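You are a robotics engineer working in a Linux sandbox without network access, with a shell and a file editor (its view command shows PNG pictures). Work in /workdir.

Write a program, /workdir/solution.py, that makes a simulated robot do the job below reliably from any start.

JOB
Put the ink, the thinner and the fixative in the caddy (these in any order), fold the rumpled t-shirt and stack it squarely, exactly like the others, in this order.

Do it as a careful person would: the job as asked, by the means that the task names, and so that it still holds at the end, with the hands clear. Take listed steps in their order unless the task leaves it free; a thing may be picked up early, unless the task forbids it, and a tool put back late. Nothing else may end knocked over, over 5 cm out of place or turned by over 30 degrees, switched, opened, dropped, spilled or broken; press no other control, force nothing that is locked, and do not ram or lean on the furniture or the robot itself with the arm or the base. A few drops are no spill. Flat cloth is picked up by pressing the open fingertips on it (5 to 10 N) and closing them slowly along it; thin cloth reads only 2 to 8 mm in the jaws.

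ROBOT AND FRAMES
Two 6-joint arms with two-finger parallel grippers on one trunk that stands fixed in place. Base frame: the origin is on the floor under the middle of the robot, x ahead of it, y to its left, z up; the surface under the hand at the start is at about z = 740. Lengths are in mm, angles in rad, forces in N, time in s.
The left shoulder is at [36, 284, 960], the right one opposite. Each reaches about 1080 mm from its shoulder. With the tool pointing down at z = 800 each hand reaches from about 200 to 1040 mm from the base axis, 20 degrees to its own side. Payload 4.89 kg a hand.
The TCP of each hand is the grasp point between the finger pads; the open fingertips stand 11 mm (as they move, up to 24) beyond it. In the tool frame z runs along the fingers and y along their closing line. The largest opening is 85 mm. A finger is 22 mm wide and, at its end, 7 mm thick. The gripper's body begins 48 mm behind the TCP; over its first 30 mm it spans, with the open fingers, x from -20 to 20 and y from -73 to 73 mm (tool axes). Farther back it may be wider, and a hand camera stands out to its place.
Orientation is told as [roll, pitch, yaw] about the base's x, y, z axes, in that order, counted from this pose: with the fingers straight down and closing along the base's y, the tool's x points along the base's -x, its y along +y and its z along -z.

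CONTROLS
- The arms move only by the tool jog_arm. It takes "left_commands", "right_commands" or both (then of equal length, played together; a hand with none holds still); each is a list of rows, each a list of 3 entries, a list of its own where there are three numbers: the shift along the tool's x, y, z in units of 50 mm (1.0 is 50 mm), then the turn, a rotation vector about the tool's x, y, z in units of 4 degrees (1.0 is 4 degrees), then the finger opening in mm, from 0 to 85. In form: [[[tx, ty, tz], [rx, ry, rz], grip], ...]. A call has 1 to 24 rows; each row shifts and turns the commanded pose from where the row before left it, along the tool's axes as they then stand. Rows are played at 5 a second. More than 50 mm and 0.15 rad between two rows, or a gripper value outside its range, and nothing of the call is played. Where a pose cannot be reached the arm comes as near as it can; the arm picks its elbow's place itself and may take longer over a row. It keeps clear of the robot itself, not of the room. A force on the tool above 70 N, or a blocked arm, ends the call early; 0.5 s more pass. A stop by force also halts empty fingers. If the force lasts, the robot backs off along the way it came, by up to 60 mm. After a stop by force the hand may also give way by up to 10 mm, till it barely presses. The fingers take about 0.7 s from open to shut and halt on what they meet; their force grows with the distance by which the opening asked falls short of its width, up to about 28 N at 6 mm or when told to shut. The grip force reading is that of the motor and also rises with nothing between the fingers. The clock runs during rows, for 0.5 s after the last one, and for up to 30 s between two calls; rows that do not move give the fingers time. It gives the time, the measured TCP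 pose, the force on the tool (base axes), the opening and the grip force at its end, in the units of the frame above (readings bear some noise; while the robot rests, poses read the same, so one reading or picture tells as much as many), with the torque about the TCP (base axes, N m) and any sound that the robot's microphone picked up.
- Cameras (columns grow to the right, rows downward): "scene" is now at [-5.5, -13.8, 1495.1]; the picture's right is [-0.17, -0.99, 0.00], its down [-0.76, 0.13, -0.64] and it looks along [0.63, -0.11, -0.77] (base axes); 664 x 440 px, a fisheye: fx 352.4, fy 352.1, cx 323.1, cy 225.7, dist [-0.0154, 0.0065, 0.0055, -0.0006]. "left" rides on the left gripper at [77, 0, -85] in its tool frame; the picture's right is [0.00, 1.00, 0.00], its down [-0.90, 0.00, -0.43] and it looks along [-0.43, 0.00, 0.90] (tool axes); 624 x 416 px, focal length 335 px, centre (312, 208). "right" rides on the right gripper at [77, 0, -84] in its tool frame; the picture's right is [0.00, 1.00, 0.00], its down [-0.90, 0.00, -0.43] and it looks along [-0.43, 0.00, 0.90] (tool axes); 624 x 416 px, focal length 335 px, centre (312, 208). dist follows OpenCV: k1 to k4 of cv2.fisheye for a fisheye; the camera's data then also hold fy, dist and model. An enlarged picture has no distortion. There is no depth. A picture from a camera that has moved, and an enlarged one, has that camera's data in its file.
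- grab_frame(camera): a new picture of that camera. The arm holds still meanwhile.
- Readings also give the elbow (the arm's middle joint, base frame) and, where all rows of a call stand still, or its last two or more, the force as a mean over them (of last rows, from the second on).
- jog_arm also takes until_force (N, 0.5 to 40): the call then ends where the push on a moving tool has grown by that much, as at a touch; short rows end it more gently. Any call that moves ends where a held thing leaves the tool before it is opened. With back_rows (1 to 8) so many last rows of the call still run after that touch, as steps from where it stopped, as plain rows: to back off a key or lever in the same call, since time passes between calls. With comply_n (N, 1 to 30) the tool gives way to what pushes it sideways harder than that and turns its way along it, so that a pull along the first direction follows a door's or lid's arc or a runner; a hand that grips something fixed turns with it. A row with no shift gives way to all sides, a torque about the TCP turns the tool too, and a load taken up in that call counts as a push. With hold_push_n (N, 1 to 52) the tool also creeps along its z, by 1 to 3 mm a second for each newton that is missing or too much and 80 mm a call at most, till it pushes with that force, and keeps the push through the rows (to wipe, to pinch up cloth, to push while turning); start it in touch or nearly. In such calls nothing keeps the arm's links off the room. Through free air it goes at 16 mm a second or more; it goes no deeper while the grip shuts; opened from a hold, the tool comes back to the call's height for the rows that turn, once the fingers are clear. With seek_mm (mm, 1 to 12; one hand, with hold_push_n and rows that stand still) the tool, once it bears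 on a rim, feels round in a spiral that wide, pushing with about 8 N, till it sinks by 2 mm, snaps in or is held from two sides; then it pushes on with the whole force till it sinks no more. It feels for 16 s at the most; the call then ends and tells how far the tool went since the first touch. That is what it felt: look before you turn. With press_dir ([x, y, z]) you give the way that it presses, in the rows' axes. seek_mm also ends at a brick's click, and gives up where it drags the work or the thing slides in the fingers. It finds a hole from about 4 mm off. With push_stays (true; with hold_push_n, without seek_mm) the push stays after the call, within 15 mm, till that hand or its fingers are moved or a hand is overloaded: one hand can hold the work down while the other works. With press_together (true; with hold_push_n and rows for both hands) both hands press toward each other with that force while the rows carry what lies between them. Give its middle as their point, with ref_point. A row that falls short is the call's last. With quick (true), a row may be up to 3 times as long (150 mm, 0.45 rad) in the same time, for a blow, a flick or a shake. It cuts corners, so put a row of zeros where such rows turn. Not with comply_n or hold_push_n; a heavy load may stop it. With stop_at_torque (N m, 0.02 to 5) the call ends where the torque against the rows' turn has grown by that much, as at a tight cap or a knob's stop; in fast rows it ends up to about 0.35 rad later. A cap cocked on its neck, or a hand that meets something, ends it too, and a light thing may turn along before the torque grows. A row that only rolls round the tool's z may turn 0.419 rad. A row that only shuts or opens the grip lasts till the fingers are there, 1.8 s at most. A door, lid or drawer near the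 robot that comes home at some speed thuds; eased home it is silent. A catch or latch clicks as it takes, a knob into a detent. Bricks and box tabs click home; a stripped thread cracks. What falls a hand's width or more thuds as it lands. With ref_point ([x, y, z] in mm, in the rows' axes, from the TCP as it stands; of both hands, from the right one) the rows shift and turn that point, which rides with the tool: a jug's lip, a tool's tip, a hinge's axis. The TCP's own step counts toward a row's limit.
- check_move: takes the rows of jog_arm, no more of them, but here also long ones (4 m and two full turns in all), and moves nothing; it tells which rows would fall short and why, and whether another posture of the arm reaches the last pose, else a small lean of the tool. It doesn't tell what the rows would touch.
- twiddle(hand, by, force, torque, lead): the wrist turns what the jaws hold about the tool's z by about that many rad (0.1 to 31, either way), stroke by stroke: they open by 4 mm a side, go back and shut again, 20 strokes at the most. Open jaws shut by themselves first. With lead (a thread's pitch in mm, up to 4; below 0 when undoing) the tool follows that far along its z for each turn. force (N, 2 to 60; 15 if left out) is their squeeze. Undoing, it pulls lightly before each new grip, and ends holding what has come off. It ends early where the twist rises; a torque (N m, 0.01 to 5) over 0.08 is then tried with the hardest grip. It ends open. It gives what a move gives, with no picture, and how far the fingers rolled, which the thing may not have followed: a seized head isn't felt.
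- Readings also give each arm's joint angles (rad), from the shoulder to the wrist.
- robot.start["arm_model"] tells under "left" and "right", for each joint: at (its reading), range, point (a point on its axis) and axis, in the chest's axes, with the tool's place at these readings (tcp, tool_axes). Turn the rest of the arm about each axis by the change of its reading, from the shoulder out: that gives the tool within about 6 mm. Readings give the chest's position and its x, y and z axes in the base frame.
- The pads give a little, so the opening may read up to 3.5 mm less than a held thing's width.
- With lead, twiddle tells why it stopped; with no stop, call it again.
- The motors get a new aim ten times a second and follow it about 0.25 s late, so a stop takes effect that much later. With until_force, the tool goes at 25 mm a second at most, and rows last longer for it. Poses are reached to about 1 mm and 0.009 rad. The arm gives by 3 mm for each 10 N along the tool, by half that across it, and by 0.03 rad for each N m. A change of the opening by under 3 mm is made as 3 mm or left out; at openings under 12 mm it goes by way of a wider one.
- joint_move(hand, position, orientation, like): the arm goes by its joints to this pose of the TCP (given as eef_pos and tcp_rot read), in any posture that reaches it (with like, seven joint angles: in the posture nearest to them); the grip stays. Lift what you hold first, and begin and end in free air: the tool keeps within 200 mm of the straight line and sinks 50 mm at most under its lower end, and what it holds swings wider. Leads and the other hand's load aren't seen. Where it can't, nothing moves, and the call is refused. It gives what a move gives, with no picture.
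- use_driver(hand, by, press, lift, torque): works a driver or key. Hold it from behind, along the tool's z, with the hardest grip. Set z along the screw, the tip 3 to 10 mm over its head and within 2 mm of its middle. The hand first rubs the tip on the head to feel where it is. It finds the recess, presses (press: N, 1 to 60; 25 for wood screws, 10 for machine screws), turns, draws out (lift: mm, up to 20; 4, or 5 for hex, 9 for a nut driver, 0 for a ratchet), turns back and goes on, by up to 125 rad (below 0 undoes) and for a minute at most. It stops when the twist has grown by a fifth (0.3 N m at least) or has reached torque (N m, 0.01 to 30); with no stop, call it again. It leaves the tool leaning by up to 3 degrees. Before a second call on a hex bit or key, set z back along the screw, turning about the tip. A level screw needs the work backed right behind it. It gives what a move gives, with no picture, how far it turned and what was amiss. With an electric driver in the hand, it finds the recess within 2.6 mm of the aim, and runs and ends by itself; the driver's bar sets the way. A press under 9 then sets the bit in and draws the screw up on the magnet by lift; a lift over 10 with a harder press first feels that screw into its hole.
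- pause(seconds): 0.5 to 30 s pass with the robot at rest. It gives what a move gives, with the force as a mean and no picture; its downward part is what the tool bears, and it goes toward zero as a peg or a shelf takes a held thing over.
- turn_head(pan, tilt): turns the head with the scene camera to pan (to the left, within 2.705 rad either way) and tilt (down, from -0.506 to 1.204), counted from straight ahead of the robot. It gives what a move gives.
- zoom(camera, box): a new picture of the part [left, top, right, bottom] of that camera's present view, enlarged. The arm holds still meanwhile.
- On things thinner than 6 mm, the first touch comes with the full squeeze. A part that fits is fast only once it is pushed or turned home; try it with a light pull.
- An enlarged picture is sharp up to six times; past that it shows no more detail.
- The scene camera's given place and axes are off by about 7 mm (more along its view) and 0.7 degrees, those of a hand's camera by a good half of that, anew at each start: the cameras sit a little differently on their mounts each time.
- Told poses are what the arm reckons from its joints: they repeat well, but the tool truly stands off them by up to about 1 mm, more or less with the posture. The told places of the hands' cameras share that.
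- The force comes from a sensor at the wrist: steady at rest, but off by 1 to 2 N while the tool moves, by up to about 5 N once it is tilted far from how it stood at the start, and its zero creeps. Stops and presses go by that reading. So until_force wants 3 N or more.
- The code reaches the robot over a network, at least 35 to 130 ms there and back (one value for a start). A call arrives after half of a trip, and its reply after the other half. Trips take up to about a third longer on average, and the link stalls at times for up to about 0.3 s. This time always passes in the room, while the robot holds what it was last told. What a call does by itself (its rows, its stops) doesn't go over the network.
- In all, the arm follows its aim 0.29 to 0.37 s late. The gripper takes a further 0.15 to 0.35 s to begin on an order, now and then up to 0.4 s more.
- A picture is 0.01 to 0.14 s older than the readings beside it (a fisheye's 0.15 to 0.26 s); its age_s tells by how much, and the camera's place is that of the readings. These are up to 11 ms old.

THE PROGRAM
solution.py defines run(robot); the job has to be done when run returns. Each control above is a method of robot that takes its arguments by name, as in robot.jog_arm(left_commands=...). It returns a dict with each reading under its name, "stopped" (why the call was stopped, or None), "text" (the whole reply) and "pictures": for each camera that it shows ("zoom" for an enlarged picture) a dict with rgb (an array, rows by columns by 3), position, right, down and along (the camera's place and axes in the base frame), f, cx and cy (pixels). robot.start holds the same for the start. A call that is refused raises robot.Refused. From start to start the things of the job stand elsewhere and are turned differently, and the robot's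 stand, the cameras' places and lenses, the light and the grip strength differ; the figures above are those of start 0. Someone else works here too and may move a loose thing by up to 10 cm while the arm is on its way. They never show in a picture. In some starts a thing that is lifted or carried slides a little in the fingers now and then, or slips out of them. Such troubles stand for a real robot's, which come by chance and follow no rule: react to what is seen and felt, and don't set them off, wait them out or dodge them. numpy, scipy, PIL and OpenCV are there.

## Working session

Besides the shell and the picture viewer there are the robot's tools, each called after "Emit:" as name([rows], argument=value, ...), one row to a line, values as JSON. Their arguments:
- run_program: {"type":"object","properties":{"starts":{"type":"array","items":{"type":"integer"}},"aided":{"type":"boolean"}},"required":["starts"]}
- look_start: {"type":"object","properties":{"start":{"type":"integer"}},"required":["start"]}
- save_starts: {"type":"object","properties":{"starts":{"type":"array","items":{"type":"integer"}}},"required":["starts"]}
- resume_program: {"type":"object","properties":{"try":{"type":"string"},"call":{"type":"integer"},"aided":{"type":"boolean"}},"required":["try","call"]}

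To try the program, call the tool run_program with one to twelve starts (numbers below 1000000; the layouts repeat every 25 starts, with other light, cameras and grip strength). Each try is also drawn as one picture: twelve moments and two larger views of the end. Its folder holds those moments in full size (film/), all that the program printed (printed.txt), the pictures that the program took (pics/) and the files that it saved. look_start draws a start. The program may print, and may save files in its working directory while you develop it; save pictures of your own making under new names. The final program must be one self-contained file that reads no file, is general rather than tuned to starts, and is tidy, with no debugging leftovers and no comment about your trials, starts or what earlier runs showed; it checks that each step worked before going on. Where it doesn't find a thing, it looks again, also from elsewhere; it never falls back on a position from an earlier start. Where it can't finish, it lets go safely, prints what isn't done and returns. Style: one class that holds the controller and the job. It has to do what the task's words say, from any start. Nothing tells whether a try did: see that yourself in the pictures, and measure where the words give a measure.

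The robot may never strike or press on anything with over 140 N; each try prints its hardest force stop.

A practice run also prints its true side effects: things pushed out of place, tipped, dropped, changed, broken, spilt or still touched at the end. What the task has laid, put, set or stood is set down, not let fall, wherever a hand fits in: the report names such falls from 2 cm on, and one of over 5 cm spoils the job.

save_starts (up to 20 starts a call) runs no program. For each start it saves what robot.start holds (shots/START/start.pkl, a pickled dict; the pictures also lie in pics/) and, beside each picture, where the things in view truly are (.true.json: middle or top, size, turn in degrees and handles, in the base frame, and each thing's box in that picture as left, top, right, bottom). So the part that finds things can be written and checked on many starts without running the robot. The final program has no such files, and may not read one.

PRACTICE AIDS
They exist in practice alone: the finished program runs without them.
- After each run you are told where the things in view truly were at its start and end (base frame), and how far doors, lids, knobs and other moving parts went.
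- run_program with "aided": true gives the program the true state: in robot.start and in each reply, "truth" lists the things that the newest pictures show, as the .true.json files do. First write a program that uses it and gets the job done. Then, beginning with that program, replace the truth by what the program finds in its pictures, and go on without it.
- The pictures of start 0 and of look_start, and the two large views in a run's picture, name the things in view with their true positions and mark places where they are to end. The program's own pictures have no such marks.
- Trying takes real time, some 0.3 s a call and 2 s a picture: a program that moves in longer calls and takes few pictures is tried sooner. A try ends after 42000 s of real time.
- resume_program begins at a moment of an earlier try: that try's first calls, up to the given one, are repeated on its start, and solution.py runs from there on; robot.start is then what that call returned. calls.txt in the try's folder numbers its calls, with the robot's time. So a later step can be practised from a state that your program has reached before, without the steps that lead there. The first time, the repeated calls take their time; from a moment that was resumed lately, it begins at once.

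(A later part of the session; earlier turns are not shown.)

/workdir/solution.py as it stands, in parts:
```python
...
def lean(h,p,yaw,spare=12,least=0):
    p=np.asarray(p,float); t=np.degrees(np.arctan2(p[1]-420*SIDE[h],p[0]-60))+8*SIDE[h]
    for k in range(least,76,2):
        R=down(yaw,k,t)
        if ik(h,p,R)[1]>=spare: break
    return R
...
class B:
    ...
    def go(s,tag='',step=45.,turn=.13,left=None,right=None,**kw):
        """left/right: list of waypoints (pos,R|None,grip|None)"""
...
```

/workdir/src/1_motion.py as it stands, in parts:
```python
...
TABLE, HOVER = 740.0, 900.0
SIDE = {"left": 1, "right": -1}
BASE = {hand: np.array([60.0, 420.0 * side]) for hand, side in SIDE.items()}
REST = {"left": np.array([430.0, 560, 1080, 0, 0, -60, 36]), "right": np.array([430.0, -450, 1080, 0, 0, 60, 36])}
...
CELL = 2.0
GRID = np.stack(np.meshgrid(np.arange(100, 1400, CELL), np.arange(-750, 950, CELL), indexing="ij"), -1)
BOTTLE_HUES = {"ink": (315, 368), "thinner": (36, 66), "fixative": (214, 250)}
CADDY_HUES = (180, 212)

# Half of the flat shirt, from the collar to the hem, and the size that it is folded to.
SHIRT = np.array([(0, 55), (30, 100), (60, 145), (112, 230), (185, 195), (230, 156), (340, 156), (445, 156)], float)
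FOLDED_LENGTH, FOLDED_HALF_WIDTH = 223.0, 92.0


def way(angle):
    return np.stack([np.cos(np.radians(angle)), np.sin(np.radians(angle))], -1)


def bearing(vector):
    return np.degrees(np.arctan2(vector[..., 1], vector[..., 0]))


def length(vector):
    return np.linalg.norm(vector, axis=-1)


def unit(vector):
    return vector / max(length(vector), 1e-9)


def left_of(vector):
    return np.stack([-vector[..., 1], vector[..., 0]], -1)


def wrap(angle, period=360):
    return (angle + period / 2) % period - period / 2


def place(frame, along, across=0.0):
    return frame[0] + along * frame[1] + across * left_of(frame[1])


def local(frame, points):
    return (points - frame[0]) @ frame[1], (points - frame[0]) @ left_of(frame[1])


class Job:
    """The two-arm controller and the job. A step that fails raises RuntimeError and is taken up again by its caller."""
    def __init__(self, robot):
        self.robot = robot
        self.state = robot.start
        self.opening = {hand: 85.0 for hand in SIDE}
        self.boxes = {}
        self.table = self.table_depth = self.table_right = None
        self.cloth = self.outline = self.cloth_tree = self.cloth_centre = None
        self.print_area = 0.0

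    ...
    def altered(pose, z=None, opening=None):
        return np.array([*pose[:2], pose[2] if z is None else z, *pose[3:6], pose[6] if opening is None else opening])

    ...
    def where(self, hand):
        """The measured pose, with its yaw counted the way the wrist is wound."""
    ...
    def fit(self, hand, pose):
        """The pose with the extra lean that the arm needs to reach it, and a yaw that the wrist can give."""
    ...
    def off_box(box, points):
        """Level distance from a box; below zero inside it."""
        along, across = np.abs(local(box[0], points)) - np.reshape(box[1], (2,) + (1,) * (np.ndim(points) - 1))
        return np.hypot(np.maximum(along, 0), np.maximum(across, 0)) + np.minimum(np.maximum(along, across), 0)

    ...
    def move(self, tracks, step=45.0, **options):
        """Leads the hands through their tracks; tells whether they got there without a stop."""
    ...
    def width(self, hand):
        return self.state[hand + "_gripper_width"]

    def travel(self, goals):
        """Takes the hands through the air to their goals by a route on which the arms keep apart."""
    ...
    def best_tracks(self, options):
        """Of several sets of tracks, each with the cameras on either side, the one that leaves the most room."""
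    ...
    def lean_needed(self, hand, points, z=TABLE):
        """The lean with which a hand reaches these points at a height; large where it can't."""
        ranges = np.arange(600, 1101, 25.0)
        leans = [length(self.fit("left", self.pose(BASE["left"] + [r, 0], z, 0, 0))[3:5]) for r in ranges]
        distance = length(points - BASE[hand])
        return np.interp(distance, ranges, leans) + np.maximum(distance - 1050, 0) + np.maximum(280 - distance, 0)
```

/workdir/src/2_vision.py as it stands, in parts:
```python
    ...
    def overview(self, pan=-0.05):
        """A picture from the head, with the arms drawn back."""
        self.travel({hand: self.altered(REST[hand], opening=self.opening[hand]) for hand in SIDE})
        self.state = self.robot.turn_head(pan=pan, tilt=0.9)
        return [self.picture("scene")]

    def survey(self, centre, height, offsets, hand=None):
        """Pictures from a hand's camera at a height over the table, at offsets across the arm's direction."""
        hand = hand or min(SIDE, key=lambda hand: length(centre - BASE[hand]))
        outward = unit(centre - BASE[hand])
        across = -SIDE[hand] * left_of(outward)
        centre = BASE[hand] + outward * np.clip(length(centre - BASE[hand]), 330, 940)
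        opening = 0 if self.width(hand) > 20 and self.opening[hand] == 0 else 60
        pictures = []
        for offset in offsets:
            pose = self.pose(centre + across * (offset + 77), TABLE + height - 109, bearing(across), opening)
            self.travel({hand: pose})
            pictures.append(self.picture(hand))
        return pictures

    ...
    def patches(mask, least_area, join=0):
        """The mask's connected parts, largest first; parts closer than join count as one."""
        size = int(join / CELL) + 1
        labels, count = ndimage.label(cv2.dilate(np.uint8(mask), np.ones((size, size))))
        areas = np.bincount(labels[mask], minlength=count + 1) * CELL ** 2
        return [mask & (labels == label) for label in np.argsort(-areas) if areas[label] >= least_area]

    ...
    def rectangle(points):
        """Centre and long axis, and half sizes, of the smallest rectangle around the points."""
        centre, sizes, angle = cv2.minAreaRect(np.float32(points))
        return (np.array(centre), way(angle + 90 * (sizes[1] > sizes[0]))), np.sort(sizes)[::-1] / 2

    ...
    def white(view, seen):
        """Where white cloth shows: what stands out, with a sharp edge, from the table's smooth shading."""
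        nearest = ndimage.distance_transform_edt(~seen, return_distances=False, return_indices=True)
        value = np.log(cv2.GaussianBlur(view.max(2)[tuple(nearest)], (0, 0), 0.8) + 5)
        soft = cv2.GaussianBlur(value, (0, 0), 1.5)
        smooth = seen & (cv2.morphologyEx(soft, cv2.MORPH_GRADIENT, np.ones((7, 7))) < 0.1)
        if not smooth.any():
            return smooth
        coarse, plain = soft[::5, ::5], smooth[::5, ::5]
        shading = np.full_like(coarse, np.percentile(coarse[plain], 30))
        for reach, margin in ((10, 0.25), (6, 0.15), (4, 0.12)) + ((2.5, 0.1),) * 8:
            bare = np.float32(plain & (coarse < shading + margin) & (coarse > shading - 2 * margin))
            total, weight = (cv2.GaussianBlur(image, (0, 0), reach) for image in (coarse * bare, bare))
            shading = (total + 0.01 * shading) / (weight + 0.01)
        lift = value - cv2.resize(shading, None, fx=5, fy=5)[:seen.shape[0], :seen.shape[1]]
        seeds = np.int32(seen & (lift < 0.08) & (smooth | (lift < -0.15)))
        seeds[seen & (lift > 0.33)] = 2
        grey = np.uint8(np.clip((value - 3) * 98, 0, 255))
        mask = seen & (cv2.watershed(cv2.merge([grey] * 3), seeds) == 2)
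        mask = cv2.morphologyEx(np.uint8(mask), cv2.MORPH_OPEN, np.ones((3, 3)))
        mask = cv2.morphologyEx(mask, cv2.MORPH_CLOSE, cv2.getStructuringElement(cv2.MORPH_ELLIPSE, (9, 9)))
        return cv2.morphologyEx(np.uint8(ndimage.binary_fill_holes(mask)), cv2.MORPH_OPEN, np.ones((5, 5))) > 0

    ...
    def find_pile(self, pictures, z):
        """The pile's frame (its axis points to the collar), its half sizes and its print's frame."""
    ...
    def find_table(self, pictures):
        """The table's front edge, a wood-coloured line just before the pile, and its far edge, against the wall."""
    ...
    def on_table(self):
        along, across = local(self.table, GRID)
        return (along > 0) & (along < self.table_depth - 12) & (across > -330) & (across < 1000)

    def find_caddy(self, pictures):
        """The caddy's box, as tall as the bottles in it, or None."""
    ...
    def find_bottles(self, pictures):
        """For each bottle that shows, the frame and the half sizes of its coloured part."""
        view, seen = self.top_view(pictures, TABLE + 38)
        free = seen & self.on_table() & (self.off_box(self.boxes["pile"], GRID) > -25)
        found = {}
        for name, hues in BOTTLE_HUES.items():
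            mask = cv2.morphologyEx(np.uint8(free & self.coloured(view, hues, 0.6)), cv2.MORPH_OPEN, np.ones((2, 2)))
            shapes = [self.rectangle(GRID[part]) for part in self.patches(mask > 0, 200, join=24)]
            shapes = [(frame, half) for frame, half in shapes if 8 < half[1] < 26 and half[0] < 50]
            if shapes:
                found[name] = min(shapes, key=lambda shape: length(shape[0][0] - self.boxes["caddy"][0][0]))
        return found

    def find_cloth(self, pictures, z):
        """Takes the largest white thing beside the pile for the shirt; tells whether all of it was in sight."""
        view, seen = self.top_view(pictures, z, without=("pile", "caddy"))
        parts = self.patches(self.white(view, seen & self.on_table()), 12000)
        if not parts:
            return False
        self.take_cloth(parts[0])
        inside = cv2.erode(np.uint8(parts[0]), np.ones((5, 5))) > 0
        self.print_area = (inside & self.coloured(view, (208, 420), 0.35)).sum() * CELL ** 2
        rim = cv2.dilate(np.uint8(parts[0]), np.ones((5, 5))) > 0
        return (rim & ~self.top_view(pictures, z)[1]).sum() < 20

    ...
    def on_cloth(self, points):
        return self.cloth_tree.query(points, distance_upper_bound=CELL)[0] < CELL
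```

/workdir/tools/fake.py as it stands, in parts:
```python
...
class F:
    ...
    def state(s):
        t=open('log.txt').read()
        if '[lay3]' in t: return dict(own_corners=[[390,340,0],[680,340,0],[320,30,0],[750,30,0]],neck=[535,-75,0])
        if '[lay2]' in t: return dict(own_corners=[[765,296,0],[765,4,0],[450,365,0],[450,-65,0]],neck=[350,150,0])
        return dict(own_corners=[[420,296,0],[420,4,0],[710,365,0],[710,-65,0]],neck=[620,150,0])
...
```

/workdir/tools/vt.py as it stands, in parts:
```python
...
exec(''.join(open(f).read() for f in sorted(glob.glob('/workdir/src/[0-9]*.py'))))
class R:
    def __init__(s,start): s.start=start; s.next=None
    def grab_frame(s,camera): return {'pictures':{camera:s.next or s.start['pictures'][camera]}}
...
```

View /workdir/view/t2.png

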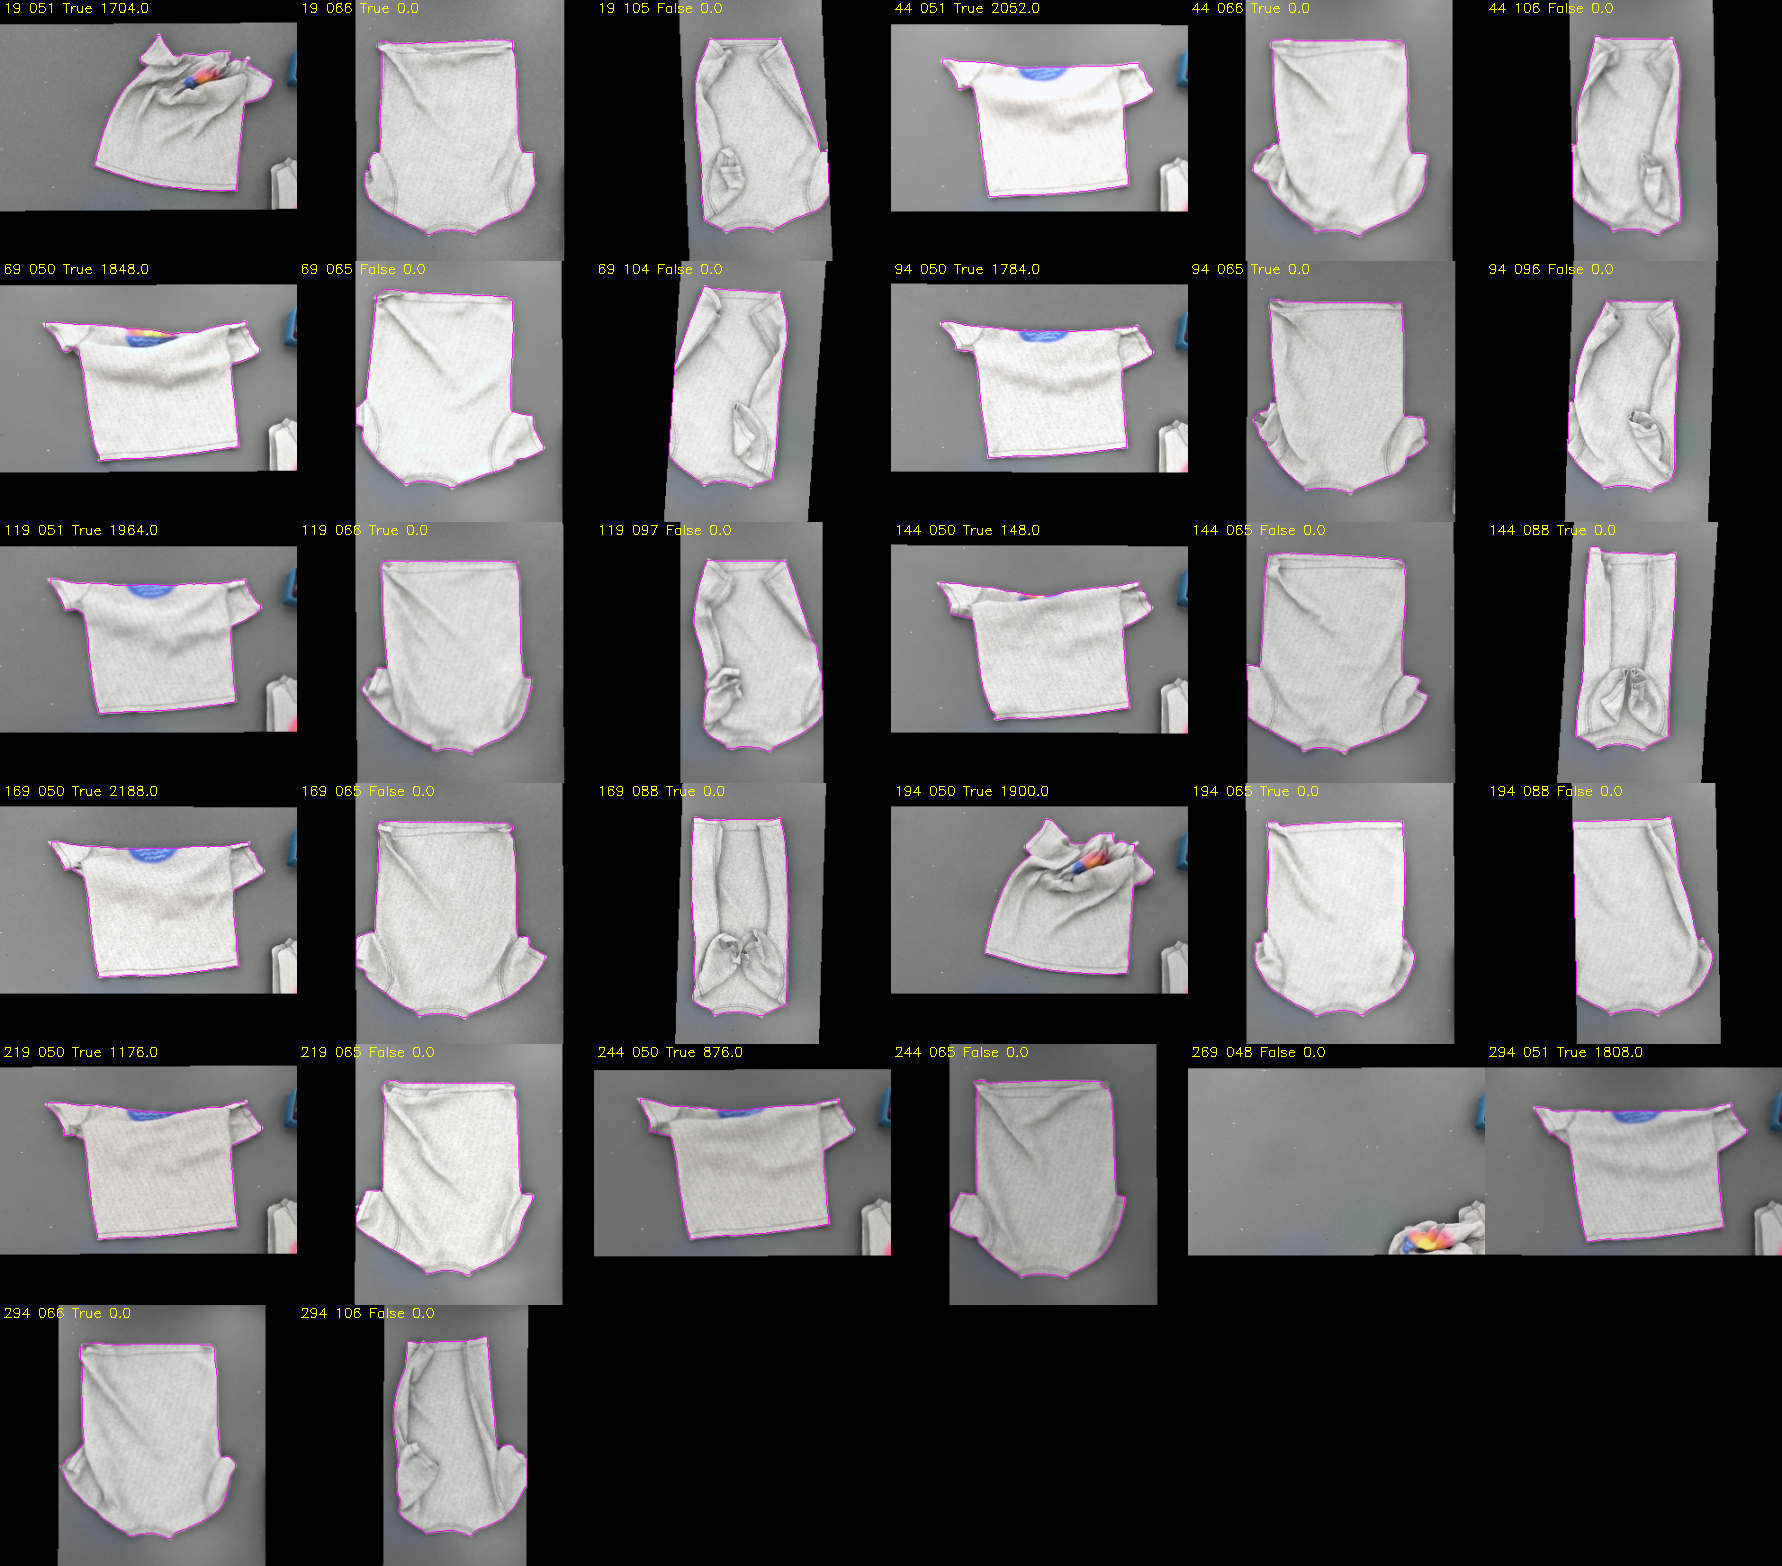

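```bash
cd /workdir && python3 - <<'EOF'
s=open('src/2_vision.py').read()
s=s.replace("(lift > 0.33)] = 2","(lift > 0.27)] = 2").replace("self.on_table()), 12000)","self.on_table()), 5000)")
s=s.replace('''        """For each bottle that shows, the frame and the half sizes of its coloured part."""''','''        """For each bottle that shows, the frame (toward the cap, if it lies) and half length of its coloured part."""''')
s=s.replace('''            shapes = [self.rectangle(GRID[part]) for part in self.patches(mask > 0, 200, join=24)]
            shapes = [(frame, half) for frame, half in shapes if 8 < half[1] < 26 and half[0] < 50]
''','''            shapes = []
            for part in self.patches(mask > 0, 150, join=28):
                (centre, axis), half = self.rectangle(GRID[part])
                if 8 < half[1] < 26 and half[0] < 50:
                    shapes.append(((centre, axis if (GRID[part].mean(0) - centre) @ axis > 0 else -axis), half[0]))
''')
s=s.replace('''        parts = self.patches(self.white(view, seen & self.on_table()), 5000)
        if not parts:
''','''        parts = self.patches(self.white(view, seen & self.on_table()), 5000)
        if not parts:
            self.cloth_centre = None
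''')
s=s.replace('''        opening = 0 if self.width(hand) > 20 and self.opening[hand] == 0 else 60
''','''        opening = 60 if self.opening[hand] else 0
''')
open('src/2_vision.py','w').write(s)
s=open('src/1_motion.py').read()
s=s.replace('''        self.table = self.table_depth = self.table_right = None
''','''        self.table = self.table_depth = self.pile = None
''')
open('src/1_motion.py','w').write(s)
EOF
cat > src/3_bottles.py <<'EOF'
    def find_things(self, first_pan=0):
        """Finds the pile, the table's edges and the caddy from the head; gives the pictures that show them."""
        for pan in np.roll(PANS, -first_pan):
            pictures = self.overview(float(pan))
            if self.table is None:
                pile = self.find_pile(pictures, TABLE + 35)
                if pile is None:
                    continue
                self.boxes["pile"] = pile[0], pile[1] + 8, TABLE + 45
                self.find_table(pictures)
            caddy = self.find_caddy(pictures)
            if caddy is not None:
                self.boxes["caddy"] = caddy
                return pictures
        raise RuntimeError("the pile or the caddy is not in sight")

    def measure_pile(self):
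        """Measures the pile from above."""
        for _ in range(2):
            pile = self.find_pile(self.survey(self.boxes["pile"][0][0], 450, (-150, 0)), TABLE + 37)
            if pile is not None:
                self.pile = pile
                self.boxes["pile"] = pile[0], pile[1] + 8, TABLE + 45
                return
            self.table = None
            self.find_things()
        raise RuntimeError("the pile is not in sight")

    # ---------------------------------------------------------------- the bottles

    def measure_caddy(self, hand=None):
        """Measures the caddy from above; gives the places of the bottles in it."""
        for _ in range(3):
            guess = self.boxes["caddy"][0][0]
            pictures = self.survey(guess, 380, (-100, -10), hand)
            caddy = self.find_caddy(pictures)
            if caddy is None:
                self.find_things()
                continue
            self.boxes["caddy"] = caddy
            if length(caddy[0][0] - guess) < 45:
                found = {**self.find_bottles(pictures[:1]), **self.find_bottles(pictures[1:])}
                return {name: frame[0] for name, (frame, _) in found.items() if self.off_box(caddy, frame[0]) < -4}
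        raise RuntimeError("the caddy is not in sight")

    def search_bottles(self):
        """Looks over the table from above, for bottles that are hidden from the head."""
        found = {}
        for along, across in itertools.product((250, 550), (100, 400)):
            for picture in self.survey(place(self.table, along, across), 450, (-250, -50)):
                found.update(self.find_bottles([picture]))
        return found

    def stow_bottles(self):
        """Puts the bottles in the caddy one by one, until all are seen in it."""
        for attempt in range(12):
            try:
                found = self.find_bottles(self.find_things(attempt // 4))
                stowed = self.measure_caddy()
                if len(stowed) == len(BOTTLE_HUES):
                    return
                if not found.keys() - stowed.keys():
                    found = self.search_bottles()
                loose = {name: frame[0] for name, (frame, _) in found.items() if name not in stowed}
                if loose:
                    name = min(loose, key=lambda name: length(loose[name] - self.boxes["caddy"][0][0]))
                    self.stow(name, loose.pop(name), list(loose.values()), list(stowed.values()))
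            except self.setbacks as setback:
                self.recover(setback)
        raise RuntimeError("a bottle stays outside")

    def free_slot(self, stowed, start):
        """A free place in the caddy, the one farthest from where the bottle comes from."""
        slots = [place(self.boxes["caddy"][0], along) for along in (-50, 0, 50)]
        return max(slots, key=lambda slot: min([38] + [length(slot - other) for other in stowed])
                   + 0.001 * length(slot - start))

    def stow(self, name, point, loose, stowed):
        slot = self.free_slot(stowed, point)
        hand = min(SIDE, key=lambda hand: max(length(point - BASE[hand]), length(slot - BASE[hand])))
        for _ in range(3):
            found = self.find_bottles(self.survey(point, 300, (-30,), hand))
            if name not in found:
                raise RuntimeError(f"the {name} is not where it was seen")
            (centre, axis), half_length = found.pop(name)
            shift, point = length(centre - point), centre
            if shift < 30:
                break
        if half_length > 23:
            return self.stand_up(hand, (point, axis))
        others = loose + stowed + [frame[0] for frame, _ in found.values()]
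        caddy_yaw = bearing(self.boxes["caddy"][0][1])

        def finger_room(yaw):
            fingers = point + np.outer([-50, -32, 32, 50], left_of(way(yaw)))
            return min(30, self.off_box(self.boxes["pile"], fingers).min() + 5,
                       *(length(fingers - other).min() - 25 for other in others))

        yaw = max(caddy_yaw + np.arange(-90, 90, 15), key=lambda yaw: finger_room(yaw) - 0.02 * abs(yaw - caddy_yaw))
        plan = [self.pose(point, BOTTLE_GRIP, yaw, 60), self.pose(slot, BOTTLE_GRIP + 4, caddy_yaw, 60)]
        grip = self.fit(hand, self.best_tracks([{hand: plan}])[hand][0])
        self.grip_bottle(hand, grip)

        way_there = np.linspace(point, slot, 40)
        clear = self.off_box(self.boxes["pile"], way_there).min() > 15 and all(
            length(way_there - other).min() > 42 for other in others)
        for _ in range(3):
            if self.set_down(hand, grip, slot, 48 if clear else 92):
                return
            stowed = [other for key, other in self.measure_caddy(hand).items() if key != name]
            slot, clear = self.free_slot(stowed, point), False
        raise RuntimeError(f"the {name} doesn't go into the caddy")

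    def grip_bottle(self, hand, grip):
        above = grip - np.append(54 * self.axes(grip)[:, 2], np.zeros(4))
        self.travel({hand: self.altered(above, z=HOVER)})
        self.move({hand: [above]})
        self.move({hand: [grip]}, until_force=6)
        if self.where(hand)[2] > grip[2] + 5:
            raise RuntimeError("the fingers met something on their way down")
        self.fingers([hand], 0)
        if not 26 < self.width(hand) < 34:
            self.fingers([hand], 60)
            raise RuntimeError("the bottle is not in the fingers")

    def set_down(self, hand, grip, slot, lift):
        """Carries the held bottle upright to a place in the caddy and stands it there; False if it is blocked."""
        turn = wrap(bearing(self.boxes["caddy"][0][1]) - grip[5], 180)
        goal = self.pose(slot, grip[2] + lift, grip[5] + turn, 0, length(grip[3:5]) * way(bearing(grip[3:5]) + turn))
        if abs(self.fit(hand, goal)[5] - goal[5]) > 15:
            turn -= 180 * np.sign(turn)
            goal[3:6] = *-goal[3:5], grip[5] + turn
        now = self.where(hand)
        if not self.move({hand: [self.altered(now, z=max(now[2], goal[2])), goal]}, step=35) or self.width(hand) < 10:
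            raise RuntimeError("the bottle slipped out")
        self.move({hand: [self.altered(goal, z=grip[2] + 48)]})
        self.move({hand: [self.altered(goal, z=grip[2] + 2)]}, until_force=4)
        if self.where(hand)[2] > grip[2] + 25 and self.width(hand) > 10:
            return False
        self.fingers([hand], 44)
        self.move({hand: [self.altered(self.where(hand), z=HOVER)]})
        return True

    def stand_up(self, hand, frame):
        """Takes a lying bottle with the fingers leaning toward its foot and tips it upright."""
        middle, axis = place(frame, 10), frame[1]
        plan = [self.pose(middle - 6 * axis, TABLE + 10, bearing(axis), 56, -48 * axis),
                self.pose(middle + 5 * axis, TABLE + 31, bearing(axis), 0, 42 * axis)]
        grip, upright = self.best_tracks([{hand: plan}])[hand]
        self.grip_bottle(hand, grip)
        self.move({hand: [self.altered(grip, z=TABLE + 45, opening=0), self.altered(upright, z=TABLE + 50)]})
        self.move({hand: [upright]}, until_force=4)
        self.let_go([hand], 56)

EOF
cat > src/4_shirt.py <<'EOF'
    # ---------------------------------------------------------------- handling cloth

    def tracks(self, waypoints, splay, yaws):
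        """Tracks through waypoints {hand: (x, y, z)}; two hands turn with the line between them and lean apart."""
        if len(yaws) == 1:
            return {hand: [self.pose(at[hand], at[hand][2], yaw, 0) for at in waypoints] for hand, yaw in yaws.items()}
        angles = np.unwrap([bearing(at["left"] - at["right"]) for at in waypoints], period=360)
        return {hand: [self.pose(at[hand], at[hand][2], yaws[hand] + angle - angles[0], 0, -side * splay * way(angle))
                       for at, angle in zip(waypoints, angles)] for hand, side in SIDE.items()}

    @staticmethod
    def abreast(centre, z, angle, span):
        """A waypoint with the hands a span apart; the left one is at this bearing from the right one."""
        return {hand: np.append(centre + side * span / 2 * way(angle), z) for hand, side in SIDE.items()}

    def swing(self, start, goal, span):
        """Waypoints from one (x, y, z, bearing) of the two hands to another, the span staying the same."""
        stages = np.linspace(start, goal, int(abs(goal[3] - start[3]) / 20) + 2)[1:]
        return [self.abreast(stage[:2], stage[2], stage[3], span) for stage in stages]

    @staticmethod
    def arcs(starts, goals, end_height):
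        """Waypoints that turn a flap over."""
        def on_arc(start, goal, angle):
            height = end_height * angle / np.pi + max(0.3 * length(goal - start), 32) * np.sin(angle)
            return np.append(start + (goal - start) * (1 - np.cos(angle)) / 2, TABLE + 2 + height)

        return [{hand: on_arc(starts[hand], goals[hand], angle) for hand in starts}
                for angle in np.linspace(0, np.pi, 7)[1:]]

    def grasp(self, points, onward, splays=(0, 12, 24), yaw=None, opening=36, press=False):
        """Pinches the cloth at the points, with the hands set for the waypoints that follow; gives their tracks."""
        yaw = bearing(points["left"] - points["right"]) if yaw is None else yaw
        waypoints = [{hand: np.append(point, TABLE) for hand, point in points.items()}] + onward
        tracks = self.best_tracks([self.tracks(waypoints, splay, dict.fromkeys(points, yaw)) for splay in splays])
        empty = {hand: self.fit(hand, track[0]) for hand, track in tracks.items()}
        self.travel({hand: self.altered(pose, z=HOVER - 30, opening=opening) for hand, pose in empty.items()})
        for attempt in range(3):
            self.pinch(empty, opening, press or attempt > 0)
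            empty = {hand: pose + self.pose(7 * unit(self.cloth_centre - pose[:2]), 0, 0, 0)
                     for hand, pose in empty.items() if not self.holds(hand)}
            if not empty:
                return {hand: track[1:] for hand, track in tracks.items()}
        raise RuntimeError("the pinch doesn't take")

    def pinch(self, poses, opening, press):
        """Sets the open fingertips on the cloth, shuts them along it and lifts a little."""
        def over(pose, height, gap):
            slopes = np.abs(self.axes(pose)[2, :2])
            return self.altered(pose, z=pose[2] + height + slopes @ [11, opening / 2], opening=gap)

        if any(self.opening[hand] != opening for hand in poses):
            self.fingers(poses, opening)
        if not self.move({hand: [over(pose, 30, opening), over(pose, 10 if press else 0, opening)]
                          for hand, pose in poses.items()}):
            raise RuntimeError("the fingers met something on their way down")
        if press:
            self.fingers(poses, opening, rows=6, hold_push_n=7)
            self.fingers(poses, 0, hold_push_n=7)
        else:
            self.fingers(poses, 0)
        self.move({hand: [self.altered(self.where(hand), z=self.where(hand)[2] + 12)] for hand in poses})

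    def holds(self, hand):
        return self.opening[hand] == 0 and self.width(hand) > 0.6

    def carry(self, tracks, step=45.0, needs_all=True):
        """Follows the tracks with the cloth; a stop is passed over as long as the hands that are needed still hold."""
        for _ in range(4):
            hand = next(iter(tracks))
            path = np.array([self.where(hand)] + list(tracks[hand]))[:, :3]
            arrived = self.move(tracks, step)
            if needs_all and not all(map(self.holds, tracks)):
                raise RuntimeError("the cloth slipped out")
            if arrived:
                return
            here = self.where(hand)[:3]
            leg = np.argmin(length(path[:-1] - here) + length(path[1:] - here) - length(np.diff(path, axis=0)))
            tracks = {hand: track[leg:] for hand, track in tracks.items()}
        raise RuntimeError("an arm is blocked")

    def carry_on(self, waypoints, splay=0, step=45.0):
        """Carries the cloth from where the hands are through further waypoints."""
        now = {hand: self.where(hand) for hand in waypoints[0]}
        tracks = self.tracks([{hand: pose[:3] for hand, pose in now.items()}] + waypoints, splay,
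                             {hand: pose[5] for hand, pose in now.items()})
        self.carry({hand: track[1:] for hand, track in tracks.items()}, step)

    def let_go(self, hands, opening=32):
        """Opens the fingers and draws them back."""
        self.fingers(hands, opening)
        tracks = {}
        for hand in hands:
            pose = self.where(hand)
            back = pose - np.append(45 * self.axes(pose)[:, 2], np.zeros(4))
            tracks[hand] = [back, self.altered(back, z=max(HOVER - 30, back[2]))]
        self.move(tracks)

    def work_place(self, outline, reaches, angles):
        """The frame on the free table that takes an outline and lets the hands get to their points with least lean."""
        origins, axes = GRID[50:500:7, 200:800:7].reshape(1, -1, 2), way(np.array(angles, float))[:, None]
        right_end = min(local(self.table, box[0][0])[1] - 60 for box in self.boxes.values())
        room = np.inf
        for along, across in outline:
            for points in (place((origins, axes), along, side * across) for side in (1, -1)):
                depth, sideways = local(self.table, points)
                room = np.minimum(room, np.min([depth, self.table_depth - 30 - depth, sideways - right_end,
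                                                self.off_box(self.boxes["pile"], points),
                                                self.off_box(self.boxes["caddy"], points) - 15], axis=0))
        leans = np.array([self.lean_needed(hand, place((origins, axes), along, across), z) * (1 if z == TABLE else 0.5)
                          for hand, along, across, z in reaches])
        cost = leans.max(0) + leans.mean(0) + 2 * np.maximum(12 - room, 0) + 0.15 * np.maximum(60 - room, 0)
        cost += 0.03 * np.abs(np.array(angles) - np.mean(angles))[:, None]
        angle, origin = np.unravel_index(cost.argmin(), cost.shape)
        return origins[0, origin], axes[angle, 0]

    def fold_place(self, angles=range(-85, -24, 5)):
        """Where the shirt is to lie flat, from its collar toward its hem."""
        reaches = [(hand, along, side * across, z) for hand, side in SIDE.items()
                   for along, across, z in ((430, 140, TABLE), (60, 75, TABLE), (-50, 140, TABLE + 470))]
        reaches += [("left", 130, side * 215, TABLE) for side in (1, -1)] + [("right", 430, 140, TABLE)]
        return self.work_place([(-25, 55), *SHIRT, (445, 75), (445, 0)], reaches, angles)

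    @staticmethod
    def lay_profile(hang):
        """How far short of their goal and how high the hands are as they lay cloth that hangs this far."""
        return (hang + 42, TABLE + hang + 37), (hang + 30, TABLE + hang + 7), (45, TABLE + 22), (0, TABLE + 7)

    def spread(self, points, fold_place):
        """Lifts the shirt by two points, pulls it taut and lays it down, dragging it flat.

        Held a body's width apart it is laid in the fold place, else where there is room.
        Gives the frame of the lay (between the hands, the way they went) and where the hands let go.
        """
        centre, span = (points["left"] + points["right"]) / 2, length(points["left"] - points["right"])
        angle = 90 + wrap(bearing(points["left"] - points["right"]) - 90)
        toward = place(fold_place, 200) - centre
        stage = [*centre + unit(toward) * min(length(toward), 200), TABLE + 490, np.clip(angle, 40, 130)]
        lift = [self.abreast(centre, TABLE + 90, angle, span)] + self.swing([*centre, TABLE + 90, angle], stage, span)

        def laying(frame, hang, span):
            turned = bearing(frame[1]) + 90
            profile = self.lay_profile(hang)
            return (self.swing(stage, [*place(frame, -profile[0][0]), TABLE + 477, turned], span)
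                    + [self.abreast(place(frame, -short), z, turned, span) for short, z in profile])

        frame, hang = (place(fold_place, 428), fold_place[1]), 440
        tracks = self.grasp(points, lift + laying(frame, hang, 290))
        self.carry({hand: track[:len(lift)] for hand, track in tracks.items()})
        span = self.pull_taut(stage)
        if span > 345:
            hang = 325
            reaches = [(hand, along, side * across, z) for hand, side in SIDE.items()
                       for along, across, z in ((0, span / 2, TABLE), (-290, 150, TABLE), (-370, span / 2, TABLE + 360))]
            outline = [(20, 0), (20, 120), (20, span / 2 + 20), (-80, span / 2 + 20), (-200, 170), (-340, 170), (-340, 0)]
            frame = self.work_place(outline, reaches, range(-70, 21, 10))
        self.carry_on([self.abreast(np.array(stage[:2]), stage[2], stage[3], span)] + laying(frame, hang, span))
        ends = {hand: self.where(hand)[:2] for hand in SIDE}
        self.let_go(SIDE)
        return frame, ends

    def pull_taut(self, stage):
        """Draws the hands apart till the cloth pulls; gives the span at which it is just slack."""
        goal = self.abreast(np.array(stage[:2]), stage[2], stage[3], 540)
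        self.move({hand: [np.append(goal[hand], self.where(hand)[3:])] for hand in SIDE}, until_force=3)
        if not all(map(self.holds, SIDE)):
            raise RuntimeError("the cloth slipped out")
        return length(self.where("left")[:2] - self.where("right")[:2]) - 22

    def trail(self, hand):
        """Lays the shirt, which hangs from one hand, out on the free table."""
        other = next(iter(SIDE.keys() - {hand}))
        angles = np.arange(-110, -29, 10) + (180 if hand == "left" else 0)
        reaches = [(hand, 0, 0, TABLE), (other, -480, 0, TABLE), (hand, -540, 0, TABLE + 540)]
        frame = self.work_place([(20, 50), (-150, 130), (-330, 150), (-520, 90)], reaches, angles)
        self.move({other: [self.altered(self.where(other), z=max(self.where(other)[2], HOVER), opening=36)]})
        now = self.where(hand)
        self.travel({hand: self.altered(now, z=max(now[2], HOVER)), other: REST[other]})
        waypoints = [np.append(now[:2], TABLE + 540)] + [np.append(place(frame, -short), z)
                                                          for short, z in self.lay_profile(500)]
        self.carry_on([{hand: point} for point in waypoints])
        self.let_go([hand])

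    def fetch(self, point, needy):
        """With the other hand, brings a corner of the shirt within the reach of the needy one."""
        hand = next(iter(SIDE.keys() - {needy}))
        goals = point + 170 * way(np.arange(0, 360, 10.0))
        depth = local(self.table, goals)[0]
        room = np.min([depth, self.table_depth - 40 - depth] + [
            self.off_box(box, (goals + point) / 2 + share * (goals - point)) - 30
            for box in self.boxes.values() for share in (0, 0.5)], axis=0)
        goal = goals[np.argmin(length(goals - BASE[needy]) + 4 * np.maximum(40 - room, 0))]
        tracks = self.grasp({hand: point}, self.arcs({hand: point}, {hand: goal}, 6), (0,),
                            bearing(point - self.cloth_centre))
        self.carry(tracks, 35)
        self.let_go([hand])

    # ---------------------------------------------------------------- spreading the shirt

    def look_at_shirt(self, guess=None, offsets=WIDE, height=6):
        """Takes the shirt's outline from above, starting where it is thought to be."""
        for attempt in range(5):
            if guess is None:
                self.find_cloth(self.find_things(attempt), TABLE)
                if self.cloth_centre is None:
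                    continue
                guess = 0.96 * self.cloth_centre
                offsets = NARROW if np.ptp(self.cloth, axis=0).max() < 340 and not attempt else WIDE
            if self.find_cloth(self.survey(guess, 450, offsets), TABLE + height):
                return
            guess, offsets = self.cloth_centre, WIDE
        raise RuntimeError("the t-shirt is not in sight")

    def grip_point(self, scores, closing):
        """The point of the cloth with the best score at which both fingertips come down on cloth."""
        points = self.cloth[np.argsort(-scores)[:2500]]
        good = np.all([self.on_cloth(place((points, closing), along, across))
                       for along in (-14, 14) for across in (-7, 7)], axis=0)
        good &= np.min([self.off_box(box, points) for box in self.boxes.values()], axis=0) > 18
        if not good.any():
            raise RuntimeError("no place for a pinch")
        return points[good][:6].mean(0)

    def grip_points(self, corners):
        """Places for a pinch at two corners of the outline, the fingers closing across the line between them."""
        closing = left_of(unit(corners[0] - corners[1]))
        return [self.grip_point(-length(self.cloth - corner), closing) for corner in corners]

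    def corners(self):
        hull = cv2.convexHull(np.float32(self.outline))
        return np.float64(cv2.approxPolyDP(hull, 4, True)[:, 0])

    def find_hem(self, expected):
        """The corners of a straight edge that is as wide as the body and has square ends, the left one first."""
        best, best_fault = None, 1.0
        for first, second in itertools.permutations(self.corners(), 2):
            half = length(first - second) / 2
            frame = (first + second) / 2, -left_of(unit(first - second))
            along, across = local(frame, self.cloth)
            if not 128 < half < 172 or along.max() > 32:
                continue
            inside = place(frame, np.arange(-130, -14, 10)[:, None, None], np.linspace(-1, 1, 25)[:, None] * (half - 15))
            spill = ((along > -130) & (np.abs(across) > half + 25)).sum() * CELL ** 2
            fault = (1 - self.on_cloth(inside).mean()) / 0.15 + spill / 2500 + along.max() / 100 + abs(half - 155) / 100
            if expected is not None:
                fault += 0.3 * (1 - frame[1] @ expected)
            if fault < best_fault:
                best, best_fault = [first, second], fault
        return best

    def edges(self, frame, along):
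        """Where the cloth's right and left edges are at a station of the frame."""
        stations, across = local(frame, self.cloth)
        band = across[np.abs(stations - along) < 6]
        if not band.size:
            raise RuntimeError("the t-shirt isn't lying as it should")
        return np.array([band.min(), band.max()])

    def centred(self, frame, near, far):
        """The frame through the cloth's middle at two stations, one counted from each end, beginning at its start."""
        for _ in range(2):
            along = local(frame, self.cloth)[0]
            first, last = (place(frame, station, self.edges(frame, station).mean())
                           for station in (along.min() + near, along.max() - far))
            frame = first, unit(last - first)
        return place(frame, local(frame, self.cloth)[0].min()), frame[1]

    def flat_frame(self, hem):
        """The shirt's frame, from the collar toward the hem, if it lies flat all the way; else None."""
        frame = self.centred(((hem[0] + hem[1]) / 2, -left_of(unit(hem[0] - hem[1]))), 28, 45)
        along, across = local(frame, self.cloth)
        body = [place(frame, a, b) for a in range(35, 400, 12) for b in np.linspace(-1, 1, 21) * min(a + 40, 135)]
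        flat = 415 < along.max() < 480 and np.abs(across).max() < 270 and self.on_cloth(np.array(body)).mean() > 0.97
        return frame if flat else None

    def flatten(self):
        """Lifts and lays the shirt until it lies flat on its face in the fold place; gives its frame."""
        guess = expected = kept = None
        offsets = WIDE
        for _ in range(10):
            self.check_time()
            try:
                self.look_at_shirt(guess, offsets)
                fold_place = self.fold_place()
                hem = self.find_hem(expected)
                frame = hem and self.flat_frame(hem)
                face_down = self.print_area < 1500
                if frame and face_down and length(place(frame, 220) - place(fold_place, 220)) < 80 and (
                        frame[1] @ fold_place[1] > 0.93):
                    return frame
                points = self.grip_points(hem or self.far_corners(kept, expected))
                newest = points[1]
                if frame:
                    points = points if face_down else points[::-1]
                    if abs(wrap(bearing(points[0] - points[1]) - 90)) > 112:
                        points, fold_place = points[::-1], self.fold_place(angles=[-88])
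                else:
                    points = min(points, points[::-1], key=lambda pair: max(
                        length(point - BASE[hand]) for hand, point in zip(SIDE, pair)))
                points = dict(zip(SIDE, points))
                needy = max(SIDE, key=lambda hand: length(points[hand] - BASE[hand]))
                if length(points[needy] - BASE[needy]) > 1010:
                    self.fetch(points[needy], needy)
                    guess, offsets = self.cloth_centre, WIDE
                    continue
                laid, ends = self.spread(points, fold_place)
                by_hem = length(ends["left"] - ends["right"]) <= 345
                guess, offsets = place(laid, -210 if by_hem else -150), WIDE
                expected = laid[1] if by_hem and hem else -laid[1]
                kept = ends[next(hand for hand in SIDE if points[hand] is newest)], -laid[1]
            except self.setbacks as setback:
                self.recover(setback)
                guess = expected = kept = None
        raise RuntimeError("the t-shirt doesn't come flat")

    def far_corners(self, kept, expected):
        """Two corners to lift by: the last new one and the one that hung lowest, or else the two farthest apart."""
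        corners = self.corners()
        if kept is not None:
            place_held, trailing = kept
            pair = [corners[np.argmin(length(corners - place_held))], corners[np.argmax(corners @ trailing)]]
            if length(pair[0] - pair[1]) > 200:
                return pair
        return list(max(itertools.combinations(corners, 2), key=lambda pair: length(pair[0] - pair[1])))

    # ---------------------------------------------------------------- folding and stacking

    def fold_side(self, frame, side, limits):
        """Folds one side in, sleeve and hem together, till nothing lies much beyond the limits for the two."""
        for _ in range(4):
            along, across = local(frame, self.cloth)
            across = across * side
            ends = {"left": (along < 260, across - 0.35 * np.abs(along - 125), limits[0], 13),
                    "right": (along > 330, across + along, limits[1], -1)}
            starts, goals = {}, {}
            for hand, (part, scores, limit, slack) in ends.items():
                if across[part].max() > limit + 30:
                    starts[hand] = self.grip_point(scores - 1000 * ~part, left_of(frame[1]))
                    station, offset = local(frame, starts[hand])
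                    goals[hand] = place(frame, station, side * (2 * limit + slack) - offset)
            if not starts:
                return
            yaw = None if len(starts) == 2 else bearing(frame[1])
            self.carry(self.grasp(starts, self.arcs(starts, goals, 12), yaw=yaw), 30, needs_all=False)
            self.let_go(starts)
            self.look_at_shirt(place(frame, 220), height=10)
        raise RuntimeError("a side doesn't stay folded")

    def fold_sides(self, frame):
        """Folds the flat shirt to a strip; gives the strip's frame."""
        first = -1 if length(place(frame, 220, -150)) < length(place(frame, 220, 150)) else 1
        self.fold_side(frame, first, [FOLDED_HALF_WIDTH] * 2)
        made = np.array([first * self.edges(frame, station)[(first + 1) // 2] for station in (130, 400)])
        self.fold_side(frame, -first, FOLDED_HALF_WIDTH + np.clip(FOLDED_HALF_WIDTH - made, -8, 8))
        frame = self.centred(frame, 90, 50)
        along, across = local(frame, self.cloth)
        if np.abs(across).max() > FOLDED_HALF_WIDTH + 30 or along.max() < 400:
            raise RuntimeError("the sides aren't folded straight")
        return frame

    def end_corners(self, frame, inset, margin):
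        """Places for the two hands just inside the corners of a strip's far end, and the strip's length."""
        along, across = local(frame, self.cloth)
        end = np.median([along[np.abs(across - lane) < 5].max() for lane in np.linspace(-60, 60, 7)])
        edges = self.edges(frame, end - 32)
        return {"left": place(frame, end - inset, edges[1] - margin),
                "right": place(frame, end - inset, edges[0] + margin)}, end

    def fold_hem(self, frame):
        """Folds the hem up to the collar; gives the packet's frame."""
        starts, end = self.end_corners(frame, 28, 20)
        station = 2 * FOLDED_LENGTH - (end - 28) + 33
        goals = {hand: place(frame, station, local(frame, start)[1]) for hand, start in starts.items()}
        self.carry(self.grasp(starts, self.arcs(starts, goals, 25), (22, 30), press=True), 30)
        self.let_go(SIDE)
        self.look_at_shirt(place(frame, 115), NARROW, height=16)
        frame = self.centred(frame, 70, 35)
        along, across = local(frame, self.cloth)
        if np.abs(across).max() > FOLDED_HALF_WIDTH + 30 or abs(along.max() - FOLDED_LENGTH) > 35:
            raise RuntimeError("the hem isn't folded straight")
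        return frame

    def stack(self, frame):
        """Lifts the packet by its fold and lays it, face up, on the pile."""
        starts, end = self.end_corners(frame, 22, 24)
        self.measure_pile()
        pile, top, hang = self.pile[0], TABLE + 40, end - 25
        centre, span = (starts["left"] + starts["right"]) / 2, length(starts["left"] - starts["right"])
        aside = local(frame, centre)[1]
        angle, pile_angle = bearing(frame[1]) + 90, bearing(pile[1]) + 90
        last = 22 - end / 2
        raised = [*centre - 0.8 * hang * frame[1], top + hang + 20, angle]
        waypoints = [self.abreast(centre - 15 * frame[1], TABLE + 50, angle, span)]
        waypoints += self.swing([*centre, TABLE, angle], raised, span)
        waypoints += self.swing(raised, [*place(pile, last + hang + 40, aside), top + hang + 50, pile_angle], span)
        lowering = [self.abreast(place(pile, last + short, aside), top + height, pile_angle, span)
                    for short, height in ((hang + 30, hang), (25, 35), (0, 14))]
        tracks = self.grasp(starts, waypoints + lowering, (18, 26), opening=50, press=True)
        self.carry({hand: track[:-3] for hand, track in tracks.items()})
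        self.carry({hand: track[-3:] for hand, track in tracks.items()}, 30)
        self.let_go(SIDE, 40)

    def stack_faults(self):
        """How far the stack's outline and print now lie off those of the pile before, or None if it isn't neat at all."""
        now = self.find_pile(self.survey(self.pile[0][0], 450, (-150, 0)), TABLE + 55)
        if now is None:
            return None
        return np.array(local(self.pile[0], now[0][0])), now[1] - self.pile[1], np.array(local(self.pile[2], now[2][0]))

    def fold_and_stack(self):
        self.measure_pile()
        for _ in range(3):
            try:
                self.stack(self.fold_hem(self.fold_sides(self.flatten())))
                self.stack_faults()
                return
            except self.setbacks as setback:
                self.recover(setback)
        raise RuntimeError("the folds didn't succeed")

    # ---------------------------------------------------------------- the whole job

    def check_time(self):
        if self.state["clock"] > TIME_LIMIT:
            raise TimeoutError("out of time")

    def recover(self, setback):
        """Gets the hands free after a setback, setting down what they hold."""
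        print("Setback:", setback)
        try:
            holding = [hand for hand in SIDE if self.holds(hand)]
            bottle = [hand for hand in holding if self.width(hand) > 20]
            high = [hand for hand in holding if self.where(hand)[2] > TABLE + 70
                    or self.off_box(self.boxes["pile"], self.where(hand)[:2]) < 0]
            if bottle:
                self.move({bottle[0]: [self.altered(self.where(bottle[0]), z=BOTTLE_GRIP)]}, until_force=4)
            elif high:
                self.trail(high[0])
        except self.setbacks as second:
            print("Setback:", second)
        shut = [hand for hand in SIDE if self.opening[hand] == 0]
        if shut:
            self.let_go(shut, 44)

    def run(self):
        for step, undone in ((self.stow_bottles, "the bottles are not all in the caddy"),
                             (self.fold_and_stack, "the t-shirt is not folded and stacked")):
            try:
                step()
            except (TimeoutError, *self.setbacks) as reason:
                print(f"Not done: {undone} ({reason}).")
        try:
            self.travel(REST)
        except self.setbacks as reason:
            print(f"The arms are not back at rest ({reason}).")


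def run(robot):
    Job(robot).run()
EOF
python3 - <<'EOF'
s=open('/workdir/src/1_motion.py').read()
s=s.replace('''CADDY_HUES = (180, 212)
''','''CADDY_HUES = (180, 212)
PANS = (-0.05, -0.4, 0.35)
NARROW, WIDE = (-150, 0), (-300, -110, 80)
BOTTLE_GRIP = TABLE + 36
TIME_LIMIT = 900.0
''').replace('''        self.state = robot.start
''','''        self.state = robot.start
        self.setbacks = (RuntimeError, robot.Refused)
''')
open('/workdir/src/1_motion.py','w').write(s)
EOF
sed -i 's/^class R:/class R:\n    class Refused(Exception): pass/' tools/vt.py
```

```text
(no output)
```

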